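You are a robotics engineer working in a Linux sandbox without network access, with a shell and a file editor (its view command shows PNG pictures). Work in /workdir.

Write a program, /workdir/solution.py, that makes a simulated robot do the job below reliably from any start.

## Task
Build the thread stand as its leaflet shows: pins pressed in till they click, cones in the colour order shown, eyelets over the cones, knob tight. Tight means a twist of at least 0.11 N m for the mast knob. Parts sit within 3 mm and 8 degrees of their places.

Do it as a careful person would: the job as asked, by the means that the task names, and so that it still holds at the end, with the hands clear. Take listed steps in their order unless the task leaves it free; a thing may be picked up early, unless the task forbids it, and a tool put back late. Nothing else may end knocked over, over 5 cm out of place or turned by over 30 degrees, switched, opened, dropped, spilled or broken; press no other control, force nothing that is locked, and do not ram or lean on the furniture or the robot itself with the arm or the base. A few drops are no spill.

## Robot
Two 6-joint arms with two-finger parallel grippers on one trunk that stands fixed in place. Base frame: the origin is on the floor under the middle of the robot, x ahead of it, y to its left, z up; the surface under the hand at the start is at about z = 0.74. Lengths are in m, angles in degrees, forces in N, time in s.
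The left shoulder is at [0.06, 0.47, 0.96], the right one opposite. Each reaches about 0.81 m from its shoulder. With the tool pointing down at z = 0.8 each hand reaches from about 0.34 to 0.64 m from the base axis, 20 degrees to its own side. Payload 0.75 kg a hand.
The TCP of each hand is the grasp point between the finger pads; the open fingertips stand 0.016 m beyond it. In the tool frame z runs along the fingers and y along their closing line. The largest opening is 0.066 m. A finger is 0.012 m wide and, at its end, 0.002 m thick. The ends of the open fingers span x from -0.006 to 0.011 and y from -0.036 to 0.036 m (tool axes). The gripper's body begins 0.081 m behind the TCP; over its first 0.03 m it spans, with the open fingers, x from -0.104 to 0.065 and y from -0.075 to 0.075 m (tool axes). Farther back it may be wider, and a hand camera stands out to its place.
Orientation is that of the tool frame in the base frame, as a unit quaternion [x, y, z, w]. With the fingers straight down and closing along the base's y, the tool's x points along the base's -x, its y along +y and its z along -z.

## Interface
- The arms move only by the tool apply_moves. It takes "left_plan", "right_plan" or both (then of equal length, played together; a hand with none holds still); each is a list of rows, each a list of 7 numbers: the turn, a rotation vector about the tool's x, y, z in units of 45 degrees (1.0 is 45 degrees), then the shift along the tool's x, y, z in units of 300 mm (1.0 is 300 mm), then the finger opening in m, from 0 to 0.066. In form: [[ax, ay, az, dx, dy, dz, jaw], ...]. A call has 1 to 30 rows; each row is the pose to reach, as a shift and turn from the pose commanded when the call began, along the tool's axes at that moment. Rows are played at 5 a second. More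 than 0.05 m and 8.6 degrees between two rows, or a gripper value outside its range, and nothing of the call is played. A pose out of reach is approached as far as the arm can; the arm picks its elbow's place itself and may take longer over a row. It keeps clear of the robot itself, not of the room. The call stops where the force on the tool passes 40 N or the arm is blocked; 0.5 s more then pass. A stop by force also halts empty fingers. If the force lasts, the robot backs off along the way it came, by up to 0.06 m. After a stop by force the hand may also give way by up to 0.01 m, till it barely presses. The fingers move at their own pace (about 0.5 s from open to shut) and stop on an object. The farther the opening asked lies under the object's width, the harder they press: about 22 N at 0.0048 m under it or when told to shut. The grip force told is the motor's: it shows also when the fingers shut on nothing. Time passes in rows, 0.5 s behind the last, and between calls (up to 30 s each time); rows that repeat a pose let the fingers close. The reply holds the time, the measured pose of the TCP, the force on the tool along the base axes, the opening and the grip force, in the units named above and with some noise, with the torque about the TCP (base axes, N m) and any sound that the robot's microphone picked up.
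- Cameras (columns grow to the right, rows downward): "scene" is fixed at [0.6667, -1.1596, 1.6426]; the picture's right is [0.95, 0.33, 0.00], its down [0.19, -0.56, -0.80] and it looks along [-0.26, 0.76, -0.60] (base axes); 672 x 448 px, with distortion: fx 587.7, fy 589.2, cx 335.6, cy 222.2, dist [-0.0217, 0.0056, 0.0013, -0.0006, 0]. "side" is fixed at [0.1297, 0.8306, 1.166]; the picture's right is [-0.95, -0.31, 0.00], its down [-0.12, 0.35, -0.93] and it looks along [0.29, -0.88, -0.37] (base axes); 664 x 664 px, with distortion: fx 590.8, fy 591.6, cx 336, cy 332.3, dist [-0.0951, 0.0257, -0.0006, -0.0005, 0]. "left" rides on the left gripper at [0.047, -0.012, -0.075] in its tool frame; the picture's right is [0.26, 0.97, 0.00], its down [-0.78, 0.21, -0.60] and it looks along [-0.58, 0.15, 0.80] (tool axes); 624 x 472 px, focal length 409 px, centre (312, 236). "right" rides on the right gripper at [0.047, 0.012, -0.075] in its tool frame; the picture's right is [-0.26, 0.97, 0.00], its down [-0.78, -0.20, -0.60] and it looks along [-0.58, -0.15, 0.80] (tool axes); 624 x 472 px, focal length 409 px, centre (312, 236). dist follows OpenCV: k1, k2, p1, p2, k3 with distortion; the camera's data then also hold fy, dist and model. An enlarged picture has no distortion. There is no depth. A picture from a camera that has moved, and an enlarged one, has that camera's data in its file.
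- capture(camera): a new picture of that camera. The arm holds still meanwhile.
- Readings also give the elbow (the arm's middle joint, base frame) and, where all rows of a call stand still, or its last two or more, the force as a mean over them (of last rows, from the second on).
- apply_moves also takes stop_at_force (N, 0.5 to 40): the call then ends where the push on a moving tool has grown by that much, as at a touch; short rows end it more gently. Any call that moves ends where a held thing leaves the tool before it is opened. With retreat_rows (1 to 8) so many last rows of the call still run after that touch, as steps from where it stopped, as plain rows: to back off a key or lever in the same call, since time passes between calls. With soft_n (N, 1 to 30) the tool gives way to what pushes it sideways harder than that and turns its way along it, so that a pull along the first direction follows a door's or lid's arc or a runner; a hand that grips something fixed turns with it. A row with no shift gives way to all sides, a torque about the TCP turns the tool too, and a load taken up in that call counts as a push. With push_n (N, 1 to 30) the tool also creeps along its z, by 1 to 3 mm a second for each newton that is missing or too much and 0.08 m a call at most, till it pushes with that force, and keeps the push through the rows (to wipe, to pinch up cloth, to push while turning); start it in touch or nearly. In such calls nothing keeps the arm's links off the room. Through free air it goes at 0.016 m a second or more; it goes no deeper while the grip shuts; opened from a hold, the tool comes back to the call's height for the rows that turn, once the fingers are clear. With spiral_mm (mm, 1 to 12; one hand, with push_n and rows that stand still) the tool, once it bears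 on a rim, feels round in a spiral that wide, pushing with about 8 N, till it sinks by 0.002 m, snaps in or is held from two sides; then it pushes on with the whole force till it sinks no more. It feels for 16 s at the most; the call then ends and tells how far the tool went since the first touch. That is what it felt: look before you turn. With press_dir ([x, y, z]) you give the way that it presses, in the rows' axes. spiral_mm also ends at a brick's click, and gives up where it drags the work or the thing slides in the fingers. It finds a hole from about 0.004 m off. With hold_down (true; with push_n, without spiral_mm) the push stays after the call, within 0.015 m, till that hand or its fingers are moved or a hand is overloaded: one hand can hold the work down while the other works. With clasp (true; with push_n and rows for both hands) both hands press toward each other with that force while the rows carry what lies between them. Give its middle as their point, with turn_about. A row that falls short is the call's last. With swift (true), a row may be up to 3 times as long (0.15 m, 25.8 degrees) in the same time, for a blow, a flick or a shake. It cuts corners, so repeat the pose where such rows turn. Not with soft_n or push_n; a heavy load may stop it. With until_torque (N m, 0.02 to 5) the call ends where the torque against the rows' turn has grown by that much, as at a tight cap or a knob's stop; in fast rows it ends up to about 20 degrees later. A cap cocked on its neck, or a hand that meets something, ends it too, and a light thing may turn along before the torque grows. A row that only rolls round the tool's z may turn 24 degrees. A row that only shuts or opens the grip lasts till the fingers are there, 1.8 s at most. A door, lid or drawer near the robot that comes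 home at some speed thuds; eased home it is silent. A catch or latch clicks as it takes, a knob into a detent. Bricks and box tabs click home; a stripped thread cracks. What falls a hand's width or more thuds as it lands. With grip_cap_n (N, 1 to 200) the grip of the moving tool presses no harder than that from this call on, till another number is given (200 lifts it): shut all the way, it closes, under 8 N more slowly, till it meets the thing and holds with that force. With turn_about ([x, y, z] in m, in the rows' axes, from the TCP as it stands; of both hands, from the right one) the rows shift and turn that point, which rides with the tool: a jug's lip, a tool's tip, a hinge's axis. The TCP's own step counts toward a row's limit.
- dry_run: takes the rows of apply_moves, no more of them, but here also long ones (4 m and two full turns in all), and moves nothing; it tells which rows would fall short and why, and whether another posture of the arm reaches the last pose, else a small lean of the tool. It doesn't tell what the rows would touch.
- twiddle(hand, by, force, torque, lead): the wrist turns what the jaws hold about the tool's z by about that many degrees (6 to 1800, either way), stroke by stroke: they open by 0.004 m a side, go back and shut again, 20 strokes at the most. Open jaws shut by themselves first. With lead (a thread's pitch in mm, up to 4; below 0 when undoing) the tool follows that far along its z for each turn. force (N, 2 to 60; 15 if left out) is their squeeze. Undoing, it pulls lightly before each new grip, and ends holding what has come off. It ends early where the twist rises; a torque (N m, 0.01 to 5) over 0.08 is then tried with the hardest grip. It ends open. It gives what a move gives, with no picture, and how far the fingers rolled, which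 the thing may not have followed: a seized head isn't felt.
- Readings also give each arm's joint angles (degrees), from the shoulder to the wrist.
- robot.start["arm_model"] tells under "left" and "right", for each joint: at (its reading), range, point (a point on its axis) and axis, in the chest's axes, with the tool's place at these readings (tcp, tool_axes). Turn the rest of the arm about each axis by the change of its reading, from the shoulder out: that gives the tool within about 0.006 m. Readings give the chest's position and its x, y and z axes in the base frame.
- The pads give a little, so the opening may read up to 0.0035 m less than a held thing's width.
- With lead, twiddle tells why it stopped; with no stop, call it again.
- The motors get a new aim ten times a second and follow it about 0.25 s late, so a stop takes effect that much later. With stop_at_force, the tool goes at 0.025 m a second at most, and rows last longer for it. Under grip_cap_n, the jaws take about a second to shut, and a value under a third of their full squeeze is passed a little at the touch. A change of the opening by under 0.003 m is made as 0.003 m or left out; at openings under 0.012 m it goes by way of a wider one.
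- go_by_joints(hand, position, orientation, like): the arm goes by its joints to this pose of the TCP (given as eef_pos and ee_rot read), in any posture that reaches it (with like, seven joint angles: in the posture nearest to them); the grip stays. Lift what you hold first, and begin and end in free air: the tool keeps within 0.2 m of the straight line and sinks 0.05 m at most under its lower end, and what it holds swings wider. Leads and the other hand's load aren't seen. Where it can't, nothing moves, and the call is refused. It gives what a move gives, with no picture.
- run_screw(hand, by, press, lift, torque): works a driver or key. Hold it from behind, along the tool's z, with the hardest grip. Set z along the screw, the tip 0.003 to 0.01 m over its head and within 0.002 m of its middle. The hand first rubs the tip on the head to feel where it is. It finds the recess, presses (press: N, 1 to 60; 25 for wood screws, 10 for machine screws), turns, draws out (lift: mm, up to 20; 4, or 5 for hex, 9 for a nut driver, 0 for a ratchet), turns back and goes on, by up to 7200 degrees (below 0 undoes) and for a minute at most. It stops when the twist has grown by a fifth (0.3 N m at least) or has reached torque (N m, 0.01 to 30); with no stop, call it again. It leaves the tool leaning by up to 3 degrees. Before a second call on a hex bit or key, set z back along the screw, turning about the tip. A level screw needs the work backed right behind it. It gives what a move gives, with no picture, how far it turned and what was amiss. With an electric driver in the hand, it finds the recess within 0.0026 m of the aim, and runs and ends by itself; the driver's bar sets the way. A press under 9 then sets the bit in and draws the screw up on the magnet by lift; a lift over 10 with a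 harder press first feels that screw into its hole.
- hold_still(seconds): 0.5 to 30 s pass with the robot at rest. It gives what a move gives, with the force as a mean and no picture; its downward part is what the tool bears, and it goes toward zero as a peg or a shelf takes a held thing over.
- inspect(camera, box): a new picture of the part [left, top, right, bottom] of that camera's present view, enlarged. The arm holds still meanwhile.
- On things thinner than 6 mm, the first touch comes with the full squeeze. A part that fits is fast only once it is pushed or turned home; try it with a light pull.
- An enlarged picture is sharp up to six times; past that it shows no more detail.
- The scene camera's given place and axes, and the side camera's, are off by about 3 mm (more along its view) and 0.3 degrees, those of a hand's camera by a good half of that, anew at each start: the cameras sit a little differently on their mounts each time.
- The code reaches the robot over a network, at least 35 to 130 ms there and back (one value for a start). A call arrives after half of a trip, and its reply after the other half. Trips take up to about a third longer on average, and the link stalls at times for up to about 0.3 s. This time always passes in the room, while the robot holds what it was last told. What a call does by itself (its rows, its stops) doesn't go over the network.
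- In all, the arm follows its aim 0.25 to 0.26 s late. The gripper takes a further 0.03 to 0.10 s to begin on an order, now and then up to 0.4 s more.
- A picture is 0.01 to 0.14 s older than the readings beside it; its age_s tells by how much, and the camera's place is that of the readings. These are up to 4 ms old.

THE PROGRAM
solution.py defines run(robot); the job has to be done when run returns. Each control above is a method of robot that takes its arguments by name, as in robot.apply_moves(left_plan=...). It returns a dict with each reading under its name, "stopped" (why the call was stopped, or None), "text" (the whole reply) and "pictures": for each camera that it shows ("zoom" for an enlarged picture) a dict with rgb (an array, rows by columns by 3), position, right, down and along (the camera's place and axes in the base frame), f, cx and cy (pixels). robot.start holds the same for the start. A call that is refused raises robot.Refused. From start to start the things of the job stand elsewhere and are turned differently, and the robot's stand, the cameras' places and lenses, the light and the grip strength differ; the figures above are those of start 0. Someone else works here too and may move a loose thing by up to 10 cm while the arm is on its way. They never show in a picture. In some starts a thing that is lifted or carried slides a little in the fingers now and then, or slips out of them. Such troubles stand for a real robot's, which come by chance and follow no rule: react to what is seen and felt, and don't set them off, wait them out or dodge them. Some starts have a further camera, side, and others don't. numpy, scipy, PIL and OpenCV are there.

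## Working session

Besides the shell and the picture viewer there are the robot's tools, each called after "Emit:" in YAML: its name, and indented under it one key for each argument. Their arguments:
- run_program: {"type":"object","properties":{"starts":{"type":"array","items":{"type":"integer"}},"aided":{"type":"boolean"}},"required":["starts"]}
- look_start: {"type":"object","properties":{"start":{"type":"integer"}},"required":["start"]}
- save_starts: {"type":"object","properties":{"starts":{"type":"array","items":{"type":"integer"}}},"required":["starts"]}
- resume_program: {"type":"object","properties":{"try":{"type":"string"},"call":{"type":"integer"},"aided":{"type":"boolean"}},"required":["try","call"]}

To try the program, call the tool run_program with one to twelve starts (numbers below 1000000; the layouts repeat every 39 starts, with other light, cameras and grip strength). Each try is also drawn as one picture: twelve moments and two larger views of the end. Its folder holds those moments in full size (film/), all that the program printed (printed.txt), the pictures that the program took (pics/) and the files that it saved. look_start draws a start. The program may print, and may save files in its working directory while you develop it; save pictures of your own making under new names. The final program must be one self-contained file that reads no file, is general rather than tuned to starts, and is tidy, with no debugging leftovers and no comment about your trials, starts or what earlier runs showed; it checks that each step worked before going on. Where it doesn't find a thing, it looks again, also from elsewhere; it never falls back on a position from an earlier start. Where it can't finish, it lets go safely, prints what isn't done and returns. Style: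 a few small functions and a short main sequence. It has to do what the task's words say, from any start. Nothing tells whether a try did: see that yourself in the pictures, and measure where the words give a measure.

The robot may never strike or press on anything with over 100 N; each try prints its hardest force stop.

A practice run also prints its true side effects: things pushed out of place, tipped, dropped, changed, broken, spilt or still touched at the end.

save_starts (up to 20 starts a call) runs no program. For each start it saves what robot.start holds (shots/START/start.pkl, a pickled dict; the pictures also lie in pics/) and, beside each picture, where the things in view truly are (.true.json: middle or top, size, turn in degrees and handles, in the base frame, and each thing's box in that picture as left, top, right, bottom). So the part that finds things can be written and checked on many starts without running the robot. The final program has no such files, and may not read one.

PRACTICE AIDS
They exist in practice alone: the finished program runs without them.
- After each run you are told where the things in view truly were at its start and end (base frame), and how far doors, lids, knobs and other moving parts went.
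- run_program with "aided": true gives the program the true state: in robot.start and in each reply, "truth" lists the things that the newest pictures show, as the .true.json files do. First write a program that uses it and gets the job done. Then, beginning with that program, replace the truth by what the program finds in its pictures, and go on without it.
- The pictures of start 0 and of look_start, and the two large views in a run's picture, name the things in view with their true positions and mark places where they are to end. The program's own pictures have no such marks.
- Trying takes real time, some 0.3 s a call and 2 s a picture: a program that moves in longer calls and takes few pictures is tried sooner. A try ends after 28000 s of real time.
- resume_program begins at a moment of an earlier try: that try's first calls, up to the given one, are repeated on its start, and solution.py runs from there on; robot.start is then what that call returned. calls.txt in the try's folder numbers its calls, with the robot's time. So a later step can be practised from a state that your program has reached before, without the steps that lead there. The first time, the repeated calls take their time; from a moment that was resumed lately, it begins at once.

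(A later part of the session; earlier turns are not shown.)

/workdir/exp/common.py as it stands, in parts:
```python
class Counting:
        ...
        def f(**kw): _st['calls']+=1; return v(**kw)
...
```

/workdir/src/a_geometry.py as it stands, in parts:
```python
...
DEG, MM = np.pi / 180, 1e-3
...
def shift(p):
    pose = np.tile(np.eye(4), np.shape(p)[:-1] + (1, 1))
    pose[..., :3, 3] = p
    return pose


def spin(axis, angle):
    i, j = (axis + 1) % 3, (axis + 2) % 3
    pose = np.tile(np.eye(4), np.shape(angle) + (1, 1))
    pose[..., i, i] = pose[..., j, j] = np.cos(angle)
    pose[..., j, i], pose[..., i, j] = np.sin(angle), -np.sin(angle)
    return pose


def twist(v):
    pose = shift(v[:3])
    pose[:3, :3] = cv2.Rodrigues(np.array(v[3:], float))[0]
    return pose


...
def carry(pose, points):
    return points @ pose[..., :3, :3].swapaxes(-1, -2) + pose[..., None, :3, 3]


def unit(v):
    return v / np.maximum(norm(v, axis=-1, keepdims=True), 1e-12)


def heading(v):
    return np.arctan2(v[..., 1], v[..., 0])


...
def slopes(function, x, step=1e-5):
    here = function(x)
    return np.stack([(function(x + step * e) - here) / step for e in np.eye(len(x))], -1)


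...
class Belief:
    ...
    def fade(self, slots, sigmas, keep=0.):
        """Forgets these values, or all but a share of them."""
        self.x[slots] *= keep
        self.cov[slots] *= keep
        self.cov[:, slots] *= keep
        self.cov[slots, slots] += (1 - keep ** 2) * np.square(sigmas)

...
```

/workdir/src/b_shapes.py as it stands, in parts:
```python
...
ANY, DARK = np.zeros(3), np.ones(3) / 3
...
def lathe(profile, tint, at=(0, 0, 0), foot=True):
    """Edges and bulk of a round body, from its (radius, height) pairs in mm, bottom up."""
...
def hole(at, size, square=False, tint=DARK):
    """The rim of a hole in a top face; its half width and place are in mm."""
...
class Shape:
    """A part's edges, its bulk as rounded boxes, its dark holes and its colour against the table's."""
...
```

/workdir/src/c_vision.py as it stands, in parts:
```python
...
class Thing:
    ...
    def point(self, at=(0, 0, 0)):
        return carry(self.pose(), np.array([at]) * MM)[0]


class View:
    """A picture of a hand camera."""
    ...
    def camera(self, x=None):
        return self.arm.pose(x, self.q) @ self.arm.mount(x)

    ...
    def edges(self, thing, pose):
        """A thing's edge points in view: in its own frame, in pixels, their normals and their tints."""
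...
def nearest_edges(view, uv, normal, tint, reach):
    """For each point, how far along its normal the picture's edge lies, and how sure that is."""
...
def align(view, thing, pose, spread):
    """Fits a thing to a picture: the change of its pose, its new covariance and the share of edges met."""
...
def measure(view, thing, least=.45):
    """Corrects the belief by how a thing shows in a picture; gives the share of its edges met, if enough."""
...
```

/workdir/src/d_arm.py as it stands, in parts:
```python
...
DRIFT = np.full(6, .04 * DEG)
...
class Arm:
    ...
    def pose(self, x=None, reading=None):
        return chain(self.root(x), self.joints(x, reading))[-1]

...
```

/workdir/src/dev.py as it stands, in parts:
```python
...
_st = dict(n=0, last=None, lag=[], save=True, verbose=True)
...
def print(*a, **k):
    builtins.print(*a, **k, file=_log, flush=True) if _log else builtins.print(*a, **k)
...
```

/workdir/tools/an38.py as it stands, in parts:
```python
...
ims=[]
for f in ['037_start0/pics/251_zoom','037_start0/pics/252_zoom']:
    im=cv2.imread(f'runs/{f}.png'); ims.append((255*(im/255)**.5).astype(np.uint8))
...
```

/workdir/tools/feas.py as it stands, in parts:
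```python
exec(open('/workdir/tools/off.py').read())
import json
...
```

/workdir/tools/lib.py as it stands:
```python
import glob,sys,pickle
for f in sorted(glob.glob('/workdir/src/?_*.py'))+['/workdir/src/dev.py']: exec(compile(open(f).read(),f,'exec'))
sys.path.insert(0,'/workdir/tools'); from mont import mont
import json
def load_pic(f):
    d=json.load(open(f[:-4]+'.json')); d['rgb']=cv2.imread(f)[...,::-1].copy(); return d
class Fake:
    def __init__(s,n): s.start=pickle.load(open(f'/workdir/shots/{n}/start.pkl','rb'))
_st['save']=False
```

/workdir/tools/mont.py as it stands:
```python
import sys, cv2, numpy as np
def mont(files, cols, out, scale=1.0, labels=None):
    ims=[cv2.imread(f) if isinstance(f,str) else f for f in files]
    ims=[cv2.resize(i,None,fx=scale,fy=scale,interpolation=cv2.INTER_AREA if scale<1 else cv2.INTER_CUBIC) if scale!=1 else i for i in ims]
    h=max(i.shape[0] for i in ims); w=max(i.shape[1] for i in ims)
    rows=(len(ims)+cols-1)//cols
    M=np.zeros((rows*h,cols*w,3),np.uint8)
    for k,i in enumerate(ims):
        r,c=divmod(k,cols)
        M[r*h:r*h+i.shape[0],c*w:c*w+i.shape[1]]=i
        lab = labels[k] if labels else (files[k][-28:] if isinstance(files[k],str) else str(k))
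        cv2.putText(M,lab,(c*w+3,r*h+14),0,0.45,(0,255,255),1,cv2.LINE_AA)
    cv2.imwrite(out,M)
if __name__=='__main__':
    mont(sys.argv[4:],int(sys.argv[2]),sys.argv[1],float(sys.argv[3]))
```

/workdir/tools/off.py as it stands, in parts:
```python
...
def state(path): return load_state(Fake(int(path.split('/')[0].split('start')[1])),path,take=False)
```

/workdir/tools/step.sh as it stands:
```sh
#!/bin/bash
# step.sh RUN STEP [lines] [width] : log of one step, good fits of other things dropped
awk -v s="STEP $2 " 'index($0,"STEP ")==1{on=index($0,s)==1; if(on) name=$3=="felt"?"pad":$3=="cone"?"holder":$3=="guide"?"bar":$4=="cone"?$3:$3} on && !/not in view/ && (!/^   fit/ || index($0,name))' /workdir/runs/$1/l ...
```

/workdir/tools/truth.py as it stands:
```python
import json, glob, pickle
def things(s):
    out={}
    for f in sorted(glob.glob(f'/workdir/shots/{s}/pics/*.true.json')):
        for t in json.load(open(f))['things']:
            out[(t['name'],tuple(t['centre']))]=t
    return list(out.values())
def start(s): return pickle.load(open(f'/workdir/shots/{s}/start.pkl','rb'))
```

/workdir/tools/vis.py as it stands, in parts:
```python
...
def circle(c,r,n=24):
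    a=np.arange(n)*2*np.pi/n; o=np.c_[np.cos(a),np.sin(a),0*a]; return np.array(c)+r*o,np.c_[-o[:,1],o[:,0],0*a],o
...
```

View /workdir/view/a.png

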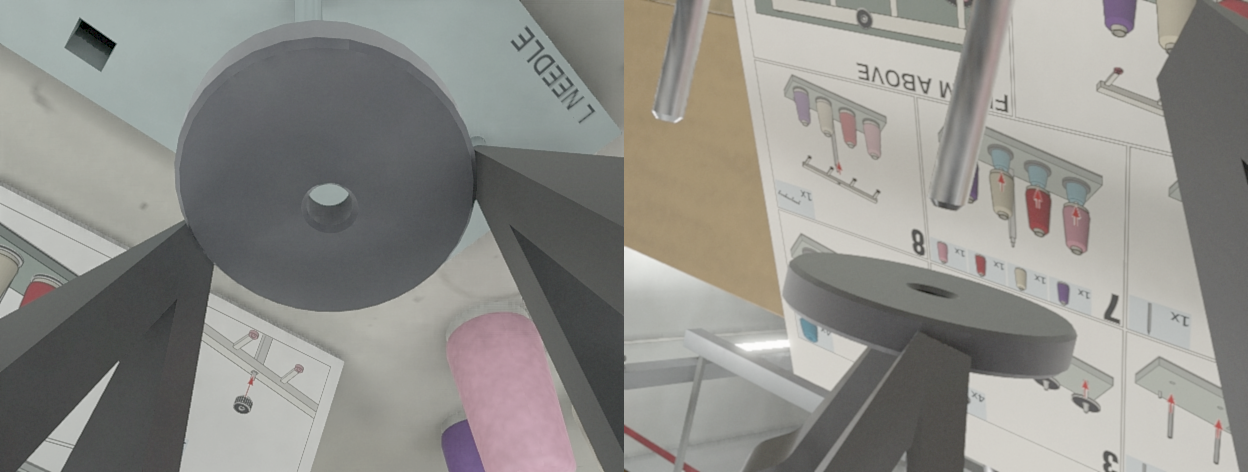

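```bash
cd /workdir; cat >> tools/off.py <<'EOF'
def pic_files(run):
    """call number -> picture file"""
    calls=[int(l.split()[0]) for l in open(f'/workdir/runs/{run}/calls.txt') if l.split()[-1] in('capture','inspect')]
    files=sorted((f for f in glob.glob(f'/workdir/runs/{run}/pics/*.png') if '/000_' not in f),key=lambda f:int(f.split('/')[-1].split('_')[0]))
    return dict(zip(calls[-len(files):],files))
EOF
cat > tools/an39.py <<'EOF'
exec(open('/workdir/tools/off.py').read())
from scipy.optimize import least_squares
from scipy.spatial import cKDTree
_st['verbose']=False
def pad(sx,sy,h,ch,rt,rb):
    s=Shape(lathe([(29,0),(29,h-ch),(29-ch,h)],DARK),hole((0,0,h),rt,tint=ANY))
    e=hole((0,0,0),rb,tint=ANY)[0]; e[:,2]*=[1,1,-1]; s.edges=np.r_[s.edges,e]
    s.edges[:,0]*=[sx/58,sy/58,1]; return s
ims=[]
for run,st,side,gap,k in [('037_start0','s4',1,.0518,1),('037_start2','s5',1,.0506,1),('037_start28','s6',0,.0528,2),('037_start23','s8',1,.0512,3),('037_start34','s4',0,.052,1)]:
    c=state(f'{run}/{st}'); n0=_st['calls']; F=pic_files(run); ns=[n for n in F if n>n0][2:6]
    arm=c.arms[side]; arm.gap=gap; arms=[arm,arm.other]*2
    for a,n in zip(arms[:2],ns): a.reading=View(a,load_pic(F[n])).q; a.belief.fade(a.drift_slots,DRIFT)
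    V=[View(a,load_pic(F[n])) for a,n in zip(arms,ns)]
    for v in V:
        for t in [c.base,*[p for p in c.pins]]: measure(v,t,.4)
    p0=np.array([58,54,8,.8,5.5,5]); sig=np.array([3,3,1,.5,1,1])
    pin=sorted(c.pins,key=lambda p:-p.point()[1])[k]
    T0=arm.pose(); R=shift(pin.point((0,0,118)))@spin(2,heading(T0[:3,1])-np.pi/2)
    th=lambda p:SimpleNamespace(shape=pad(*p),squash=1)
    s0=np.array([3,3,3,3,3,.5])*np.repeat([MM,DEG],3); Z2=V[2:]; cams=[v.camera() for v in Z2]
    ch,_,sh=align(V[1],th(p0),inv(V[1].camera())@R,np.diag(s0**2)); R=R@twist(ch)
    ch,_,sh=align(V[0],th(p0),inv(V[0].camera())@R,np.diag((s0/2)**2)); R=R@twist(ch)
    x=np.zeros(12)
    outl=lambda x,j: Z2[j].edges(th(p0+x[:6]*sig),inv(cams[j])@R@twist(x[6:]*s0))
    for reach in (16,12,9,6,5,4,3):
        G=[]
        for j,v in enumerate(Z2):
            _,uv,nn,t=outl(x,j); m,w=nearest_edges(v,uv,nn,t,reach); G.append((uv+nn*m[:,None],nn,w))
        def res(x):
            r=[x*.5]
            for j,(g,nn,w) in enumerate(G):
                _,uv,n2,_=outl(x,j); i=cKDTree(np.c_[uv,n2*30]).query(np.c_[g,nn*30])[1]; r.append(((g-uv[i])*unit(n2[i]+nn)).sum(1)*w)
            return np.concatenate(r)
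        x=least_squares(res,x,loss='soft_l1',f_scale=.7,max_nfev=10,jac=lambda x:slopes(res,x,2e-3)).x
    T=R@twist(x[6:]*s0)
    print(run,gap,(p0+x[:6]*sig).round(2),'rel pin',((T[:3,3]-pin.point((0,0,18.4)))/MM).round(1),'lean',(T[:2,2]/DEG).round(1),'in hand',(carry(inv(T0)@T,np.array([[0,0,.004]]))[0]/MM).round(1))
    for j,v in enumerate(Z2):
        im=(255*(v.rgb[...,::-1]/255)**.6).astype(np.uint8)
        for q in outl(x,j)[1]: cv2.circle(im,(int(q[0]*16),int(q[1]*16)),20,(0,255,255),-1,cv2.LINE_AA,4)
        ims.append(im)
mont(ims[:8],4,'view/a.png',.6)
EOF
python tools/an39.py
```

```text
037_start0 0.0518 [57.19 52.24  8.15  0.84  5.58 -5.36] rel pin [ -0.8   2.4 101.2] lean [-0.6  0.3] in hand [ 6.6  0.4 13.8]
037_start2 0.0506 [57.24 51.03  8.03  0.83  5.52  5.  ] rel pin [ -0.8   2.8 104. ] lean [ 0.1 -0.9] in hand [ 5.7  0.3 14.1]
037_start28 0.0528 [65.51 54.26  7.41  0.35  4.88  8.49] rel pin [ 3.4  3.9 99.6] lean [ 3.1 -1.1] in hand [ 6.  -0.7 16.3]
037_start23 0.0512 [52.65 53.86  7.63  0.    5.26  5.  ] rel pin [  3.4   1.7 101.4] lean [-0.4 -0.5] in hand [ 4.2 -1.5 15.3]
037_start34 0.052 [57.63 53.92  7.22  4.79  4.96  5.  ] rel pin [-4.2 -2.3 97.3] lean [6.6 4. ] in hand [ 2.4  1.8 17.2]
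```

View /workdir/view/a.png

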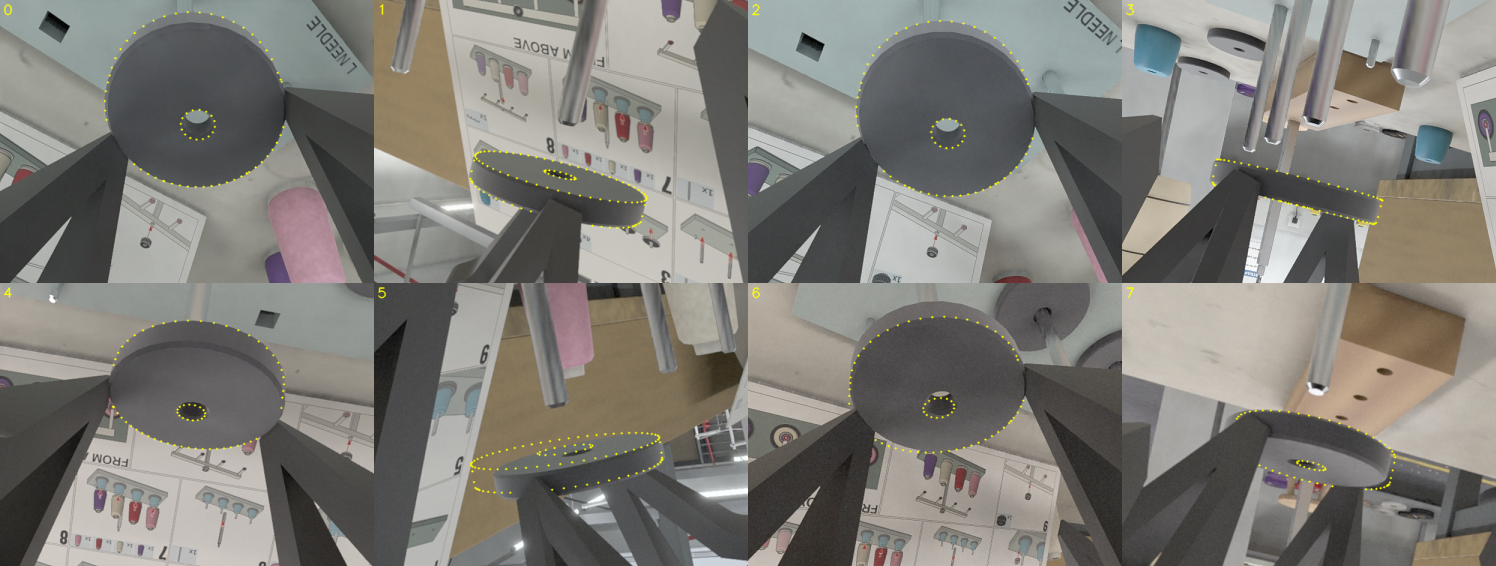

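```bash
cd /workdir; tools/step.sh 037_start7 8 200 | grep -A22 "left cost" | head -24; tools/step.sh 037_start19 2 40 170;  tools/step.sh 037_start28 2 60 | grep -B16 -A4 "Trying"
```

```text
PLAN pad at [213. -5. 740.] left cost 0.2 tilt 12 off 0 goal [0. 0. 18.]
 fit 758 l pad 0.59 w 2.8 d [0.6 -1.8 -1.1] [0.1 -0. 0.4] 
 fit 760 l pad 0.61 w 0.8 d [-0. 0.2 -0.2] [0. -0. 0.5] 
 fit 761 l pad 0.64 w 1.3 d [0. -0.2 -0.] [0. -0. 0.2] 
533.4 l settle p [220.9 10.7 817.1] err [7.9 20.1 45.7] [0. 1. 0.3] F [-1.4 5. 0.9] gap 0.0642 0.1 
534.2 l settle p [221.5 9.8 815.9] err [8.5 19.1 44.5] [0. 1. 0.3] F [-1.2 5.8 2.5] gap 0.0642 0.0 
534.9 l settle p [221.7 8.7 816.] err [8.7 18. 44.6] [-0.1 0.9 0.2] F [-1.1 6.1 1.6] gap 0.0642 0.0 
535.9 l settle p [219.8 1.9 820.7] err [6.8 11.2 49.2] [-0.7 0.5 0.3] F [-0.3 3.6 -0.5] gap 0.0642 0.1 
537.5 l lower 86.6 p [213.4 -11.3 845.5] err [0.4 -2. 86.6] [-1.4 -0.4 0.3] F [-1.6 6.2 -0.3] gap 0.0642 0.1 
538.8 l lower 103.5 p [212. -8.8 862.4] err [-1. 0.6 103.5] [-0.6 -0.1 -0.5] F [-1.8 4.1 -1.4] gap 0.0642 0.0 
540.2 l lower 118.6 p [212.5 -8.1 877.6] err [-0.5 1.3 118.6] [-0.3 -0.1 -0.1] F [-0.6 2.2 -0.1] gap 0.0642 0.0 
Trying again: the fingers do not get round the pad.
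540.2 l MISHAP pad p [212.5 -8.1 877.6] F [-0.6 2.2 -0.1] gap 0.0642 0.0 
 believed [214. -7. 739.] text: time_s: 540.2 left_eef_pos: [0.2104, -0.007, 0.8777] left_ee_rot: [0.836, 0.537, -0.098, 0.055] left_contact
 truth [('pad', [0.392, 0.077, 0.766], [0.058, 0.055, 0.008], 7.0), ('felt pad', [0.392, -0.008, 0.766], [0.058, 0.055, 0.008], 19.0), ('fel
STATE mishap762 call 352
PLAN pad at [214. -7. 739.] left cost 0.3 tilt 12 off 0 goal [0. 0. 18.]
 fit 764 l pad 0.70 w 1.8 d [0.3 -0.5 -0.7] [0. -0. 0.6] 
 fit 766 l pad 0.71 w 0.4 d [0.2 0.4 0.] [0. 0. 0.5] 
 fit 767 l pad 0.78 w 1.8 d [-0.2 -0.3 -0.] [-0. 0. 0.3] 
554.3 l settle p [224.2 1.2 815.1] err [10.8 10.8 44.] [-0.5 -0.3 -0.4] F [-1.3 7.5 3.] gap 0.0642 0.0 
555.1 l settle p [224.3 1.1 815.] err [10.9 10.7 43.9] [-0.5 -0.3 -0.4] F [-1.6 5.4 2.2] gap 0.0642 0.0 
555.8 l settle p [224. -1.1 816.5] err [10.6 8.6 45.4] [-0.8 -0.3 -0.1] F [-0.7 4.4 0.3] gap 0.0642 0.0 
556.8 l settle p [220.4 -10.3 824.1] err [6.9 -0.6 53.] [-1.4 -0.8 -0.4] F [-0.4 4.1 -0.3] gap 0.0642 0.1 
STEP 2 pin cpu 61 wall 334
PLAN pin at [538. -197. 744.] right cost 2.1 tilt 55 off 0 goal [0. 129. 4.]
 fit 477 r pin 0.89 w 0.6 d [0.3 0.3 -0.] [0. -0.1 -0.] 
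 fit 478 r pin 0.83 w 1.6 d [0.6 0.4 -0.5] [-0. -0.1 -0.] 
 fit 481 r pin 0.89 w 0.8 d [-0.1 0.3 0.] [-0.2 -0.1 0.] 
 fit 482 r pin 0.85 w 0.4 d [0.2 -0.3 0.] [0. 0. -0.] 
 fit 483 r pin 0.84 w 0.4 d [-0. 0.1 -0.1] [-0. -0.1 0.] 
190.7 r settle p [538. -194.6 814.8] err [1.7 0.5 1.9] [0. -0.4 -0.3] F [-2.6 -3. 1.3] gap 0.0238 0.2 
192.3 r settle p [536.4 -195.1 812.2] err [0.1 0.1 -0.7] [-0.1 0. 0.1] F [-5.2 -4.8 2.7] gap 0.0238 0.1 
193.6 r lower 0.8 p [535.9 -194.8 801.2] err [-0.4 0.4 0.8] [0.1 0.1 0.3] F [-3.8 -3.1 2.3] gap 0.0238 0.0 
194.6 r gripped p [536.4 -194.5 801.5] F [-2.52 -2.87 2.12] gap 0.0067 33.2 
 watch left merit 2.43 az 130 el 17 dist 0.19
 fit 485 r pin 0.86 w 2.7 d [9.1 0.2 -0.9] [1.1 -7.6 0.5] 
 fit 487 l pin 0.51 w 3.5 d [4.1 -1. -2.7] [-0.8 -4.9 0.] 
 fit 489 r pin 0.82 w 1.4 d [0.1 -0.1 -0.1] [0.1 -0.9 -0.] 
 fit 491 l pin 0.21 w 1.1 d [0.9 -0.1 -0.1] [-0.1 -0.8 -0.1] FAIL
 fit 492 r pin 0.70 w 0.5 d [-0.3 0.1 -0.] [0. 0.4 0.] 
 fit 493 l pin 0.49 w 1.0 d [0.2 -0.1 0.3] [0. 0.3 -0.] 
 where pin [3. 12.9 33.6] lean [-3.4 -12.4] yaw 72.6 own [-0.7 -0.6 4.1 -0.7 -12.7 0.1]
214.3 r settle p [448.9 157. 835.1] err [3.9 0.4 8.9] [1. -1.4 0.1] F [3.2 2. 8.1] gap 0.0067 33.2 
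216.4 r settle p [446.8 154.5 834.7] err [1.8 -2.1 8.5] [0.4 -0.4 -0.3] F [-3.8 -7.6 6.7] gap 0.0067 32.8 
218.6 r settle p [446.6 156.3 834.9] err [1.6 -0.3 8.7] [1.2 -0.5 -0.4] F [5.2 5.4 10.5] gap 0.0067 33.1 
220.9 r settle p [446. 155.7 834.4] err [1. -0.9 8.2] [0.7 -0.6 -0.] F [3.9 4.2 10.5] gap 0.0067 32.9 
223.0 r lower 18.0 p [445.4 156.3 834.2] err [0.4 -0.2 18.] [0.9 -0.5 0.1] F [-3.9 -6.6 8.9] gap 0.0067 32.9 
224.9 r lower 17.8 p [445.4 156.5 834.] err [0.4 -0.1 17.8] [1.3 -0.5 -0.2] F [5.3 5.2 11.4] gap 0.0067 32.5 
227.1 r lower 17.5 p [445. 156.2 833.7] err [-0. -0.4 17.5] [0.9 -0.6 -0.1] F [4.1 3.6 13.4] gap 0.0067 33.3 
 fit 495 r pin 0.76 w 2.4 d [-0.2 -0.8 -0.2] [-1.5 -0.7 -0.1] 
 fit 497 l pin 0.37 w 1.5 d [-0.5 0.2 -2.4] [-0. -0.1 -0.1] FAIL
 fit 499 r pin 0.73 w 0.9 d [0.5 -0. -0.3] [-0.2 -1.2 -0.1] 
 fit 501 l pin 0.50 w 0.9 d [-0.6 0.1 1.3] [0.1 0.7 -0.] 
 fit 502 r pin 0.79 w 0.4 d [0.1 0. -0.] [-0. -0.3 -0.] 
 fit 503 l pin 0.44 w 1.0 d [-0.2 0. -0.1] [0. 0.2 0.] 
 where pin [1.4 -0.1 29.8] lean [-2.5 -1.6] yaw 71.8 own [-0.3 -0.2 2.5 0.5 -13.9 -0.9]
 fit 505 r pin 0.74 w 1.9 d [5.7 -0.1 -0.6] [-0. -4. 0.1] 
 fit 507 l pin 0.38 w 3.4 d [1. -0.3 -0.6] [0.2 1.3 0.1] FAIL
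 fit 509 r pin 0.78 w 1.8 d [0.6 -0. -2.1] [-0.1 -1.3 0.] 
 fit 511 l pin 0.60 w 5.0 d [2.6 -0.3 -3.] [-0.9 -6.5 -0.5] 
 fit 512 r pin 0.75 w 0.6 d [0.1 0. -0.1] [0.1 0. 0.3] 
 fit 513 l pin 0.55 w 1.8 d [-0.2 0.1 -0.3] [0. 0.2 0.2] 
 where pin [-0.3 -0.7 19.5] lean [-4.1 -10.3] yaw 72.3 own [2.4 -0.1 6.4 1. -25.6 -1.6]
```

```bash
cd /workdir; tools/step.sh 037_start19 2 90 170 | tail -n +41 | grep -v "^ fit" | head -20; tools/step.sh 037_start28 2 200 | grep -v "^ fit" | cut -c1-150 | head -50; python tools/mont.py view/a.png 3 .7 $(for n in 485 487 489 491 499 501; do echo runs/037_start19/fits/$n.jpg; done)
```

```text
234.8 r settle p [423. 126.3 834.1] err [-25.2 -35.3 2.8] [0.5 -0.2 0.5] F [-1.8 -4.4 8.4] gap 0.0067 32.7 
237.1 r settle p [423. 127.8 833.5] err [-25.1 -33.8 2.1] [0.7 -0.5 0.4] F [4.1 5.5 12.4] gap 0.0067 32.8 
239.1 r settle p [423.6 126.2 833.4] err [-24.6 -35.4 2.] [0.5 -0.1 0.2] F [3.7 5.1 10.4] gap 0.0067 33.0 
241.6 r settle p [425. 124.6 832.6] err [-23.2 -37.1 1.3] [0. -0.3 0.2] F [1.2 -1.7 10.2] gap 0.0067 32.7 
245.4 r lower 10.1 p [425.9 128.2 831.5] err [-22.3 -33.4 10.1] [1.2 -0.5 -0.4] F [-2.4 -3.8 10.9] gap 0.0067 33.1 
249.7 r lower 9.9 p [425.4 128.1 831.2] err [-22.7 -33.5 9.9] [1.1 -0.8 0.] F [4. 5.8 14.] gap 0.0067 33.2 
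254.1 r lower 9.8 p [425.1 127.5 831.1] err [-23.1 -34.2 9.8] [1.3 -0.8 -0.2] F [5.1 6.7 14.5] gap 0.0067 33.3 
 where pin [-26.7 -46.7 22.6] lean [4.1 11.3] yaw 71.8 own [7.5 0.3 6.4 0.5 -12. -1.]
 where pin [-7.8 -15.8 19.9] lean [1. 5.4] yaw 72.6 own [9.5 0.1 3.9 1. -7.9 -2.2]
261.8 r settle p [449. 160.7 830.] err [0.4 -0.9 -2.7] [-0.2 -0.1 0.3] F [-1.7 -2.8 4.7] gap 0.0067 32.5 
263.9 r settle p [448.9 161.7 828.3] err [0.3 0. -4.4] [0. 0. -0.4] F [4.6 5.3 5.] gap 0.0067 33.1 
265.9 r settle p [446.2 161. 827.6] err [-2.4 -0.7 -5.] [-0.9 0.3 0.2] F [3.4 3.7 3.1] gap 0.0067 33.0 
268.0 r settle p [446.6 161.1 827.] err [-1.9 -0.5 -5.7] [-0.4 0.3 0.1] F [0.4 -0.4 3.4] gap 0.0067 33.1 
269.1 r lower 10.5 p [448.6 163.8 833.2] err [0. 2.1 10.5] [0.4 -0.5 0.4] F [-1.7 -1.2 2.6] gap 0.0067 32.9 
270.4 r lower 3.9 p [447.9 163.2 826.5] err [-0.7 1.6 3.9] [0.7 -0.3 0.2] F [6.3 8.8 5.7] gap 0.0067 32.9 
271.5 r lower 3.6 p [448.4 162.7 826.2] err [-0.2 1.1 3.6] [0.4 -0.2 0.1] F [1.8 4. 3.6] gap 0.0067 32.9 
272.6 r lower 3.1 p [448.8 161.9 825.8] err [0.2 0.3 3.1] [0.5 -0.1 -0.3] F [-1.9 -1.5 4.5] gap 0.0067 33.3 
273.6 r lower 1.8 p [449.1 161.8 824.5] err [0.6 0.2 1.8] [0.5 -0.2 -0.4] F [0.9 1.9 5.] gap 0.0067 33.0 
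 where pin [1.1 -6.4 15.7] lean [-0.1 5.5] yaw 71.7 own [10.3 0.1 1.5 2.1 -2.2 -3.8]
 where pin [-2.4 -4.4 26.2] lean [0.3 1.6] yaw 72.2 own [11.3 0.1 -0.5 2.3 -1.3 -3.9]
STEP 2 pin cpu 51 wall 272
PLAN pin at [633. -184. 744.] right cost 4.5 tilt 37 off 0 relay [0. -43. 9.]
121.2 r settle p [630.2 -184.8 809.9] err [-1.9 -1.3 -3.5] [-0.1 0.3 0.] F [0.4 -1.9 2.4] gap 0.0246 0.0 
123.0 r settle p [633.5 -183. 814.1] err [1.5 0.5 0.7] [0.1 -0.2 -0.1] F [1. 0.6 1.7] gap 0.0246 0.0 
124.8 r settle p [631.1 -183.7 812.3] err [-1. -0.3 -1.1] [-0. 0.3 -0.1] F [-2.3 -2.4 1.5] gap 0.0246 0.1 
126.0 r lower -3.4 p [630.4 -185. 797.5] err [-1.6 -1.5 -3.4] [-0.4 0.7 -0.3] F [-6.7 -3.4 2.6] gap 0.0246 0.1 
127.0 r gripped p [631.6 -183.6 798.1] F [-3.86 -2.66 1.38] gap 0.0067 23.4 
 watch left merit 2.32 az 103 el 22 dist 0.20
 where pin [0.9 3.6 31.6] lean [-0.1 0.] yaw 48.0 own [-3.8 0.5 -0.6 -0.1 -0.2 0.3]
139.3 r settle p [538.3 38.8 818.9] err [0.4 3.1 -0.6] [0.9 -0.3 -0.3] F [-1.4 -1.8 2.4] gap 0.0067 23.3 
141.3 r settle p [536.8 34.2 816.5] err [-1.1 -1.4 -2.9] [-0.4 0.5 0.1] F [-5.4 -7.5 1.2] gap 0.0067 22.8 
143.6 r settle p [537. 35.9 818.7] err [-0.9 0.3 -0.7] [0.1 0.1 0.1] F [-0.4 -0.5 0.8] gap 0.0067 23.2 
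144.8 r lower 6.5 p [539.7 38.1 815.9] err [1.8 2.5 6.5] [0.6 -0.5 -0.1] F [-4.2 -5.1 3.2] gap 0.0067 23.1 
145.8 r lower 6.3 p [540.5 38.4 815.7] err [2.7 2.8 6.3] [0.7 -0.7 -0.1] F [2.2 3. 5.3] gap 0.0067 23.0 
146.9 r lower 6.3 p [540.5 38.4 815.7] err [2.6 2.8 6.3] [0.6 -0.9 0.] F [3. 3.9 6.3] gap 0.0067 23.1 
147.8 r lower 6.2 p [540.1 38.1 815.6] err [2.2 2.5 6.2] [0.4 -0.7 0.1] F [0.6 2.1 7.4] gap 0.0067 23.0 
 where pin [-0.1 -0.4 11.8] lean [1.5 1.4] yaw 47.2 own [-1.5 0.1 -1.6 0.1 2.6 1.2]
 where pin [3.2 2.7 24.6] lean [-2.6 -1.8] yaw 48.4 own [-3. -0. -1.1 0.3 -0.4 0.8]
153.0 r settle p [538.8 36. 818.3] err [0.8 -0.7 -1.2] [-0.2 0. -0.1] F [-3.7 -4.3 0.6] gap 0.0067 23.0 
154.9 r settle p [538.7 38.6 824.5] err [0.7 1.9 5.] [0.3 -0.3 0.1] F [-0.1 0.9 2.] gap 0.0067 23.3 
156.9 r settle p [537.5 35.7 819.2] err [-0.5 -1. -0.3] [-0.1 0.1 -0.1] F [-2.2 -2.4 1.7] gap 0.0067 23.2 
158.8 r settle p [537.6 34.7 815.9] err [-0.4 -2. -3.6] [-0.5 0.4 0.3] F [-8.7 -8.6 2.3] gap 0.0067 22.4 
160.0 r lower 0.7 p [536.8 36.3 810.2] err [-1.2 -0.4 0.7] [-0.4 0.2 0.2] F [-7. -7.7 4.1] gap 0.0067 23.2 
 where pin [0.5 0.5 6.8] lean [-1.1 -0.7] yaw 47.2 own [-3.9 -0.2 -0.3 1.1 -2.1 1.4]
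162.3 r lower 4.0 p [538.7 37.6 809.8] err [1.2 1.3 4.] [0.4 -0.7 0.1] F [-7.6 -8.6 2.] gap 0.0067 22.6 
163.2 r lower 3.8 p [539.1 37.8 809.6] err [1.6 1.5 3.8] [0.3 -0.3 0.1] F [-7.5 -8.1 4.4] gap 0.0067 23.1 
164.2 r lower 3.9 p [538.6 37.1 809.7] err [1.1 0.8 3.9] [-0. -0.2 0.] F [0.5 0.5 -0.4] gap 0.0067 22.6 
 where pin [-0.1 0.1 4.1] lean [0.4 0.3] yaw -0.2 own [-0.1 0.1 4.1 -0.3 0.4 -0.2]
Trying again: the pin is not home.
166.9 r MISHAP pin p [518.9 16.7 848.2] F [7.2 6. -3.4] gap 0.0137 0.0 
 believed [540. 39. 752.] text: time_s: 166.9 left_eef_pos: [0.5241, 0.1273, 0.8279] left_ee_rot: [0.585, 0.688, -0.281, 0.326] left_contact
 truth [('spool pin', [0.542, 0.042, 0.807], [0.008, 0.008, 0.103], -41.0)]
STATE mishap486 call 108
PLAN pin at [540. 39. 752.] left cost 0.6 tilt 28 off 0 goal [0. 129. 4.]
186.7 l settle p [542.4 39.1 823.3] err [2. 0.3 1.1] [-0.1 -0.4 0.3] F [1.3 -1.3 2.2] gap 0.0239 0.1 
188.5 l settle p [540.2 40. 822.3] err [-0.2 1.3 0.] [-0.1 0.1 0.1] F [1.7 -1.4 1.6] gap 0.0239 0.0 
189.9 l lower 0.1 p [540.6 39.5 809.9] err [0.1 0.8 0.1] [0.3 0.4 0.1] F [-6.1 7.2 1.] gap 0.0239 0.1 
190.8 l gripped p [541.3 39.2 810.1] F [-4.64 5.44 1.07] gap 0.0068 23.2 
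 watch right merit 2.26 az -111 el 15 dist 0.22
 where pin [0.3 -1.6 33.8] lean [-1.4 3.2] yaw -71.6 own [-0.3 -1.6 -2.4 -0.4 -3.7 -0.]
203.5 l settle p [541.9 208.4 820.3] err [-1.1 -0.8 0.4] [-0. -0.1 -0.2] F [1.5 -1. 1.5] gap 0.0068 22.8 
205.2 l settle p [543.9 208.8 819.4] err [0.9 -0.4 -0.6] [0. 0.2 0.1] F [0.7 -1.3 1.6] gap 0.0068 22.9 
206.4 l lower 7.2 p [545.5 208.2 817.1] err [2.5 -1. 7.2] [-0.2 -0.3 0.4] F [-0.2 0.4 9.3] gap 0.0068 23.2 
207.4 l lower 7.1 p [545.3 208. 817.] err [2.3 -1.2 7.1] [-0.3 -0.3 0.3] F [1.1 0.3 9.] gap 0.0068 23.1 
208.4 l lower 6.9 p [546. 207.4 816.8] err [2.9 -1.8 6.9] [-0.5 -0.6 0.3] F [-0.2 -0.8 11.3] gap 0.0068 23.4 
209.4 l lower 6.9 p [545.6 207.2 816.8] err [2.5 -2. 6.9] [-0.4 -0.6 0.] F [1.2 -0.6 12.4] gap 0.0068 23.1 
 where pin [2.3 -0.8 18.] lean [1.1 -3.] yaw -72.1 own [-0.9 -1.1 -1.8 0.2 0.1 -0.2]
 where pin [0.8 0.2 27.9] lean [-0.3 -0.2] yaw -72.5 own [-0.3 -0.9 -2. 0.2 -0.2 0.2]
214.2 l settle p [541.5 210.7 820.2] err [-0.5 0.7 -0.1] [-0.3 0.2 -0.1] F [2.5 -0.5 1.9] gap 0.0068 22.8 
215.4 l lower 1.5 p [542.3 210.8 811.7] err [0.3 0.8 1.5] [0. 0.1 0.3] F [-0.3 0.6 3.8] gap 0.0068 23.2 
```

View /workdir/view/a.png

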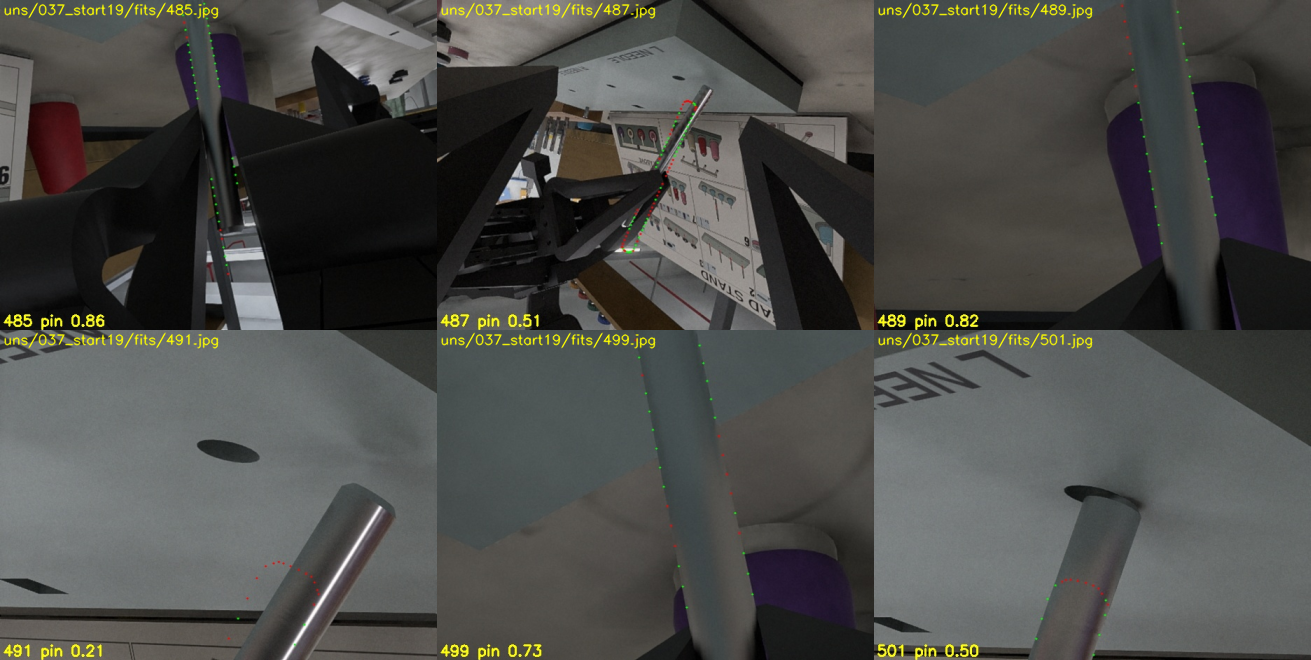

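```bash
cd /workdir; tools/step.sh 037_start34 8 62 150 | grep -vE "believed|truth|STATE" | tail -n +9 | head -48; tools/step.sh 037_start3 6 60 170 | grep -E "Trying|truth|believed|PLAN" | head -12
```

```text
 watch left merit 2.33 az 105 el 16 dist 0.21
 fit 822 r pad 0.75 w 3.9 d [1.1 0.8 0.4] [-0.5 -0.1 0.] 
 fit 823 r pad 0.54 w 2.9 d [7.1 0.2 -2.] [0.8 2.7 0.] 
 fit 827 l pad 0.30 w 2.5 d [0.9 -0.2 -0.9] [0.1 -0.7 0.1] FAIL
 fit 831 r pad 0.79 w 2.1 d [0.3 0.4 -0.2] [-0.2 -0.1 0.] 
 fit 832 r pad 0.52 w 0.4 d [0.3 -0.1 -0.1] [-0.1 -0.3 0.1] 
 fit 835 l pad 0.31 w 4.8 d [-0.7 0.1 1.7] [-0.1 0.5 -0.5] FAIL
 fit 836 r pad 0.59 w 0.8 d [0.1 -0. -0.2] [0.1 -0.2 0.1] 
 fit 837 l pad 0.31 w 3.2 d [0.7 -0.2 -0.9] [0. -0.4 0.4] FAIL
 where pad [5.7 5.6 100.3] lean [2.1 0.9] yaw 48.3 own [-6. 0. 5.2 -0.8 2.3 0.2]
572.6 r settle p [435.8 6.1 873.2] err [0.8 0.8 1.5] [0.2 0. 0.1] F [1. 0.4 2.6] gap 0.051 3.1 
573.8 r lower 2.2 p [435.2 6.1 864.] err [0.3 0.8 2.2] [0.3 -0.1 0.1] F [0.2 0.6 4.2] gap 0.051 3.0 
574.6 r lower 1.0 p [435.4 6.7 862.8] err [0.5 1.4 1.] [0.4 -0.3 0.2] F [-0.4 -1. 1.7] gap 0.051 2.5 
 fit 841 r pad 0.86 w 3.9 d [-0.3 0.5 0.6] [0.1 -0.1 0.1] 
 fit 842 r pad 0.24 w 4.3 d [-4.6 0.6 -3.5] [-0.3 -6.7 0.] FAIL
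 fit 846 l pad 0.27 w 3.2 d [-3.4 -0.1 -4.6] [-0.4 -3.3 0.3] FAIL
 fit 850 r pad 0.81 w 3.1 d [-0.3 0.3 0.1] [-0.1 -0.2 0.2] 
 fit 851 r pad 0.31 w 4.2 d [-2.7 -0.8 -4.7] [0.1 -8. 0.2] FAIL
 fit 855 l pad 0.23 w 3.4 d [-2.9 -0. -4.4] [-0.3 -6.8 0.1] FAIL
 fit 856 r pad 0.38 w 5.3 d [-2.8 -0.8 -3.5] [0. -13.5 -0.] FAIL
 fit 857 l pad 0.27 w 3.0 d [-3.6 -0.1 -4.6] [-0.5 -3.3 0.3] FAIL
Trying again: the pad is not where it should be.
574.6 r MISHAP pad p [435.1 7.2 862.7] F [-0.4 -1. 1.7] gap 0.051 2.5 
PLAN pad at [441. 15. 941.] right cost 0.2 goal [0. 0. 18.]
 watch left merit 2.24 az 136 el 13 dist 0.20
 fit 861 r pad 0.77 w 3.2 d [0.5 -0.2 -0.4] [-0.1 -0.1 -0.2] 
 fit 862 r pad 0.38 w 5.2 d [-3.2 -1.4 -7.] [0.7 -14.4 0.1] FAIL
 fit 866 l pad 0.22 w 3.8 d [-3.7 -0.1 -7.7] [-0.6 11.2 0.1] FAIL
 fit 869 r pad 0.76 w 1.3 d [0.2 -0.1 -0.1] [-0. -0. 0.] 
 fit 870 r pad 0.44 w 5.2 d [-3.5 -1.5 -6.8] [0.7 -14.3 -0.1] 
 fit 873 l pad 0.14 w 1.0 d [0.1 0.1 -0.] [0.6 -0.5 0.1] FAIL
 fit 874 r pad 0.34 w 0.6 d [0. -0. 0.1] [-0. -0.1 -0.4] FAIL
 fit 875 l pad 0.19 w 4.0 d [0.5 -0.2 -1.] [-1.6 -2.2 0.5] FAIL
 where pad [0.3 -4.9 93.2] lean [-7.4 -12.3] yaw 55.8 own [1.1 -1.4 9.2 -1.4 -12.1 0.7]
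594.4 r settle p [440.6 15.1 878.2] err [0.2 0.5 -0.8] [0. 0. -0.3] F [-0.1 -1. 1.1] gap 0.051 3.0 
595.6 r lower 1.8 p [440.7 14.6 870.8] err [0.2 -0. 1.8] [-0. -0.2 0.1] F [1. 0.6 2.4] gap 0.051 2.1 
 fit 877 r pad 0.76 w 3.9 d [-0.3 -0.6 -0.5] [-0.2 0. 0.] 
 fit 878 r pad 0.52 w 1.9 d [1.7 0.5 2.3] [0.3 -1.2 -0.3] 
 fit 882 l pad 0.08 w 1.0 d [-0. 0.1 0.2] [0.6 -0.1 -0.] FAIL
 fit 885 r pad 0.74 w 2.2 d [-0.2 -0.2 -0.1] [-0.1 0. -0.] 
 fit 886 r pad 0.45 w 0.5 d [-0.1 0.1 0.1] [0.2 -0. -0.1] 
 fit 889 l pad 0.08 w 1.0 d [-0. -0. -0.1] [0.2 0.8 -0.1] FAIL
 fit 890 r pad 0.48 w 0.7 d [0.1 0. 0.1] [0.1 -0.1 -0.1] 
 fit 891 l pad 0.09 w 1.3 d [-0. 0. 0.2] [0.4 0. -0.] FAIL
 where pad [0.7 1.2 81.7] lean [-0.4 -1.5] yaw 55.7 own [-0.9 -0.9 7.1 -1.9 -13.4 1.4]
 fit 894 r pad 0.72 w 1.6 d [-0.1 -0.2 -0.2] [-0. 0. 0.1] 
 fit 895 r pad 0.49 w 0.6 d [0.1 -0.1 0.] [0.4 0.4 -0.3] 
 fit 899 l pad 0.22 w 4.3 d [-0.3 0. -0.8] [-1.1 2.3 -0.3] FAIL
PLAN pad at [445. -522. 740.] right cost 0.4 tilt 24 off 0 goal [0. 0. 18.]
Trying again: the pad is not where it was.
 believed [445. -522. 740.] text: time_s: 426.1 left_eef_pos: [0.2794, 0.468, 1.0718] left_ee_rot: [0.048, 0.99, -0.022, -0.128] left_contact_force: [2.9, -0.9, 1.8] left
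 truth [('pad', [0.492, 0.028, 0.766], [0.058, 0.055, 0.008], -128.0), ('felt pad', [0.373, -0.466, 0.744], [0.058, 0.055, 0.008], 92.0), ('felt pad', [0.421, -0.237, 0.7
PLAN pad at [375. -465. 740.] right cost 0.4 tilt 24 off 0 goal [0. 0. 18.]
Trying again: the pad is not where it should be.
 believed [492. -56. 840.] text: time_s: 492.7 left_eef_pos: [0.4726, 0.0373, 0.9115] left_ee_rot: [0.646, 0.617, -0.295, 0.339] left_contact_force: [-3.4, 2.3, 0.5] left
```

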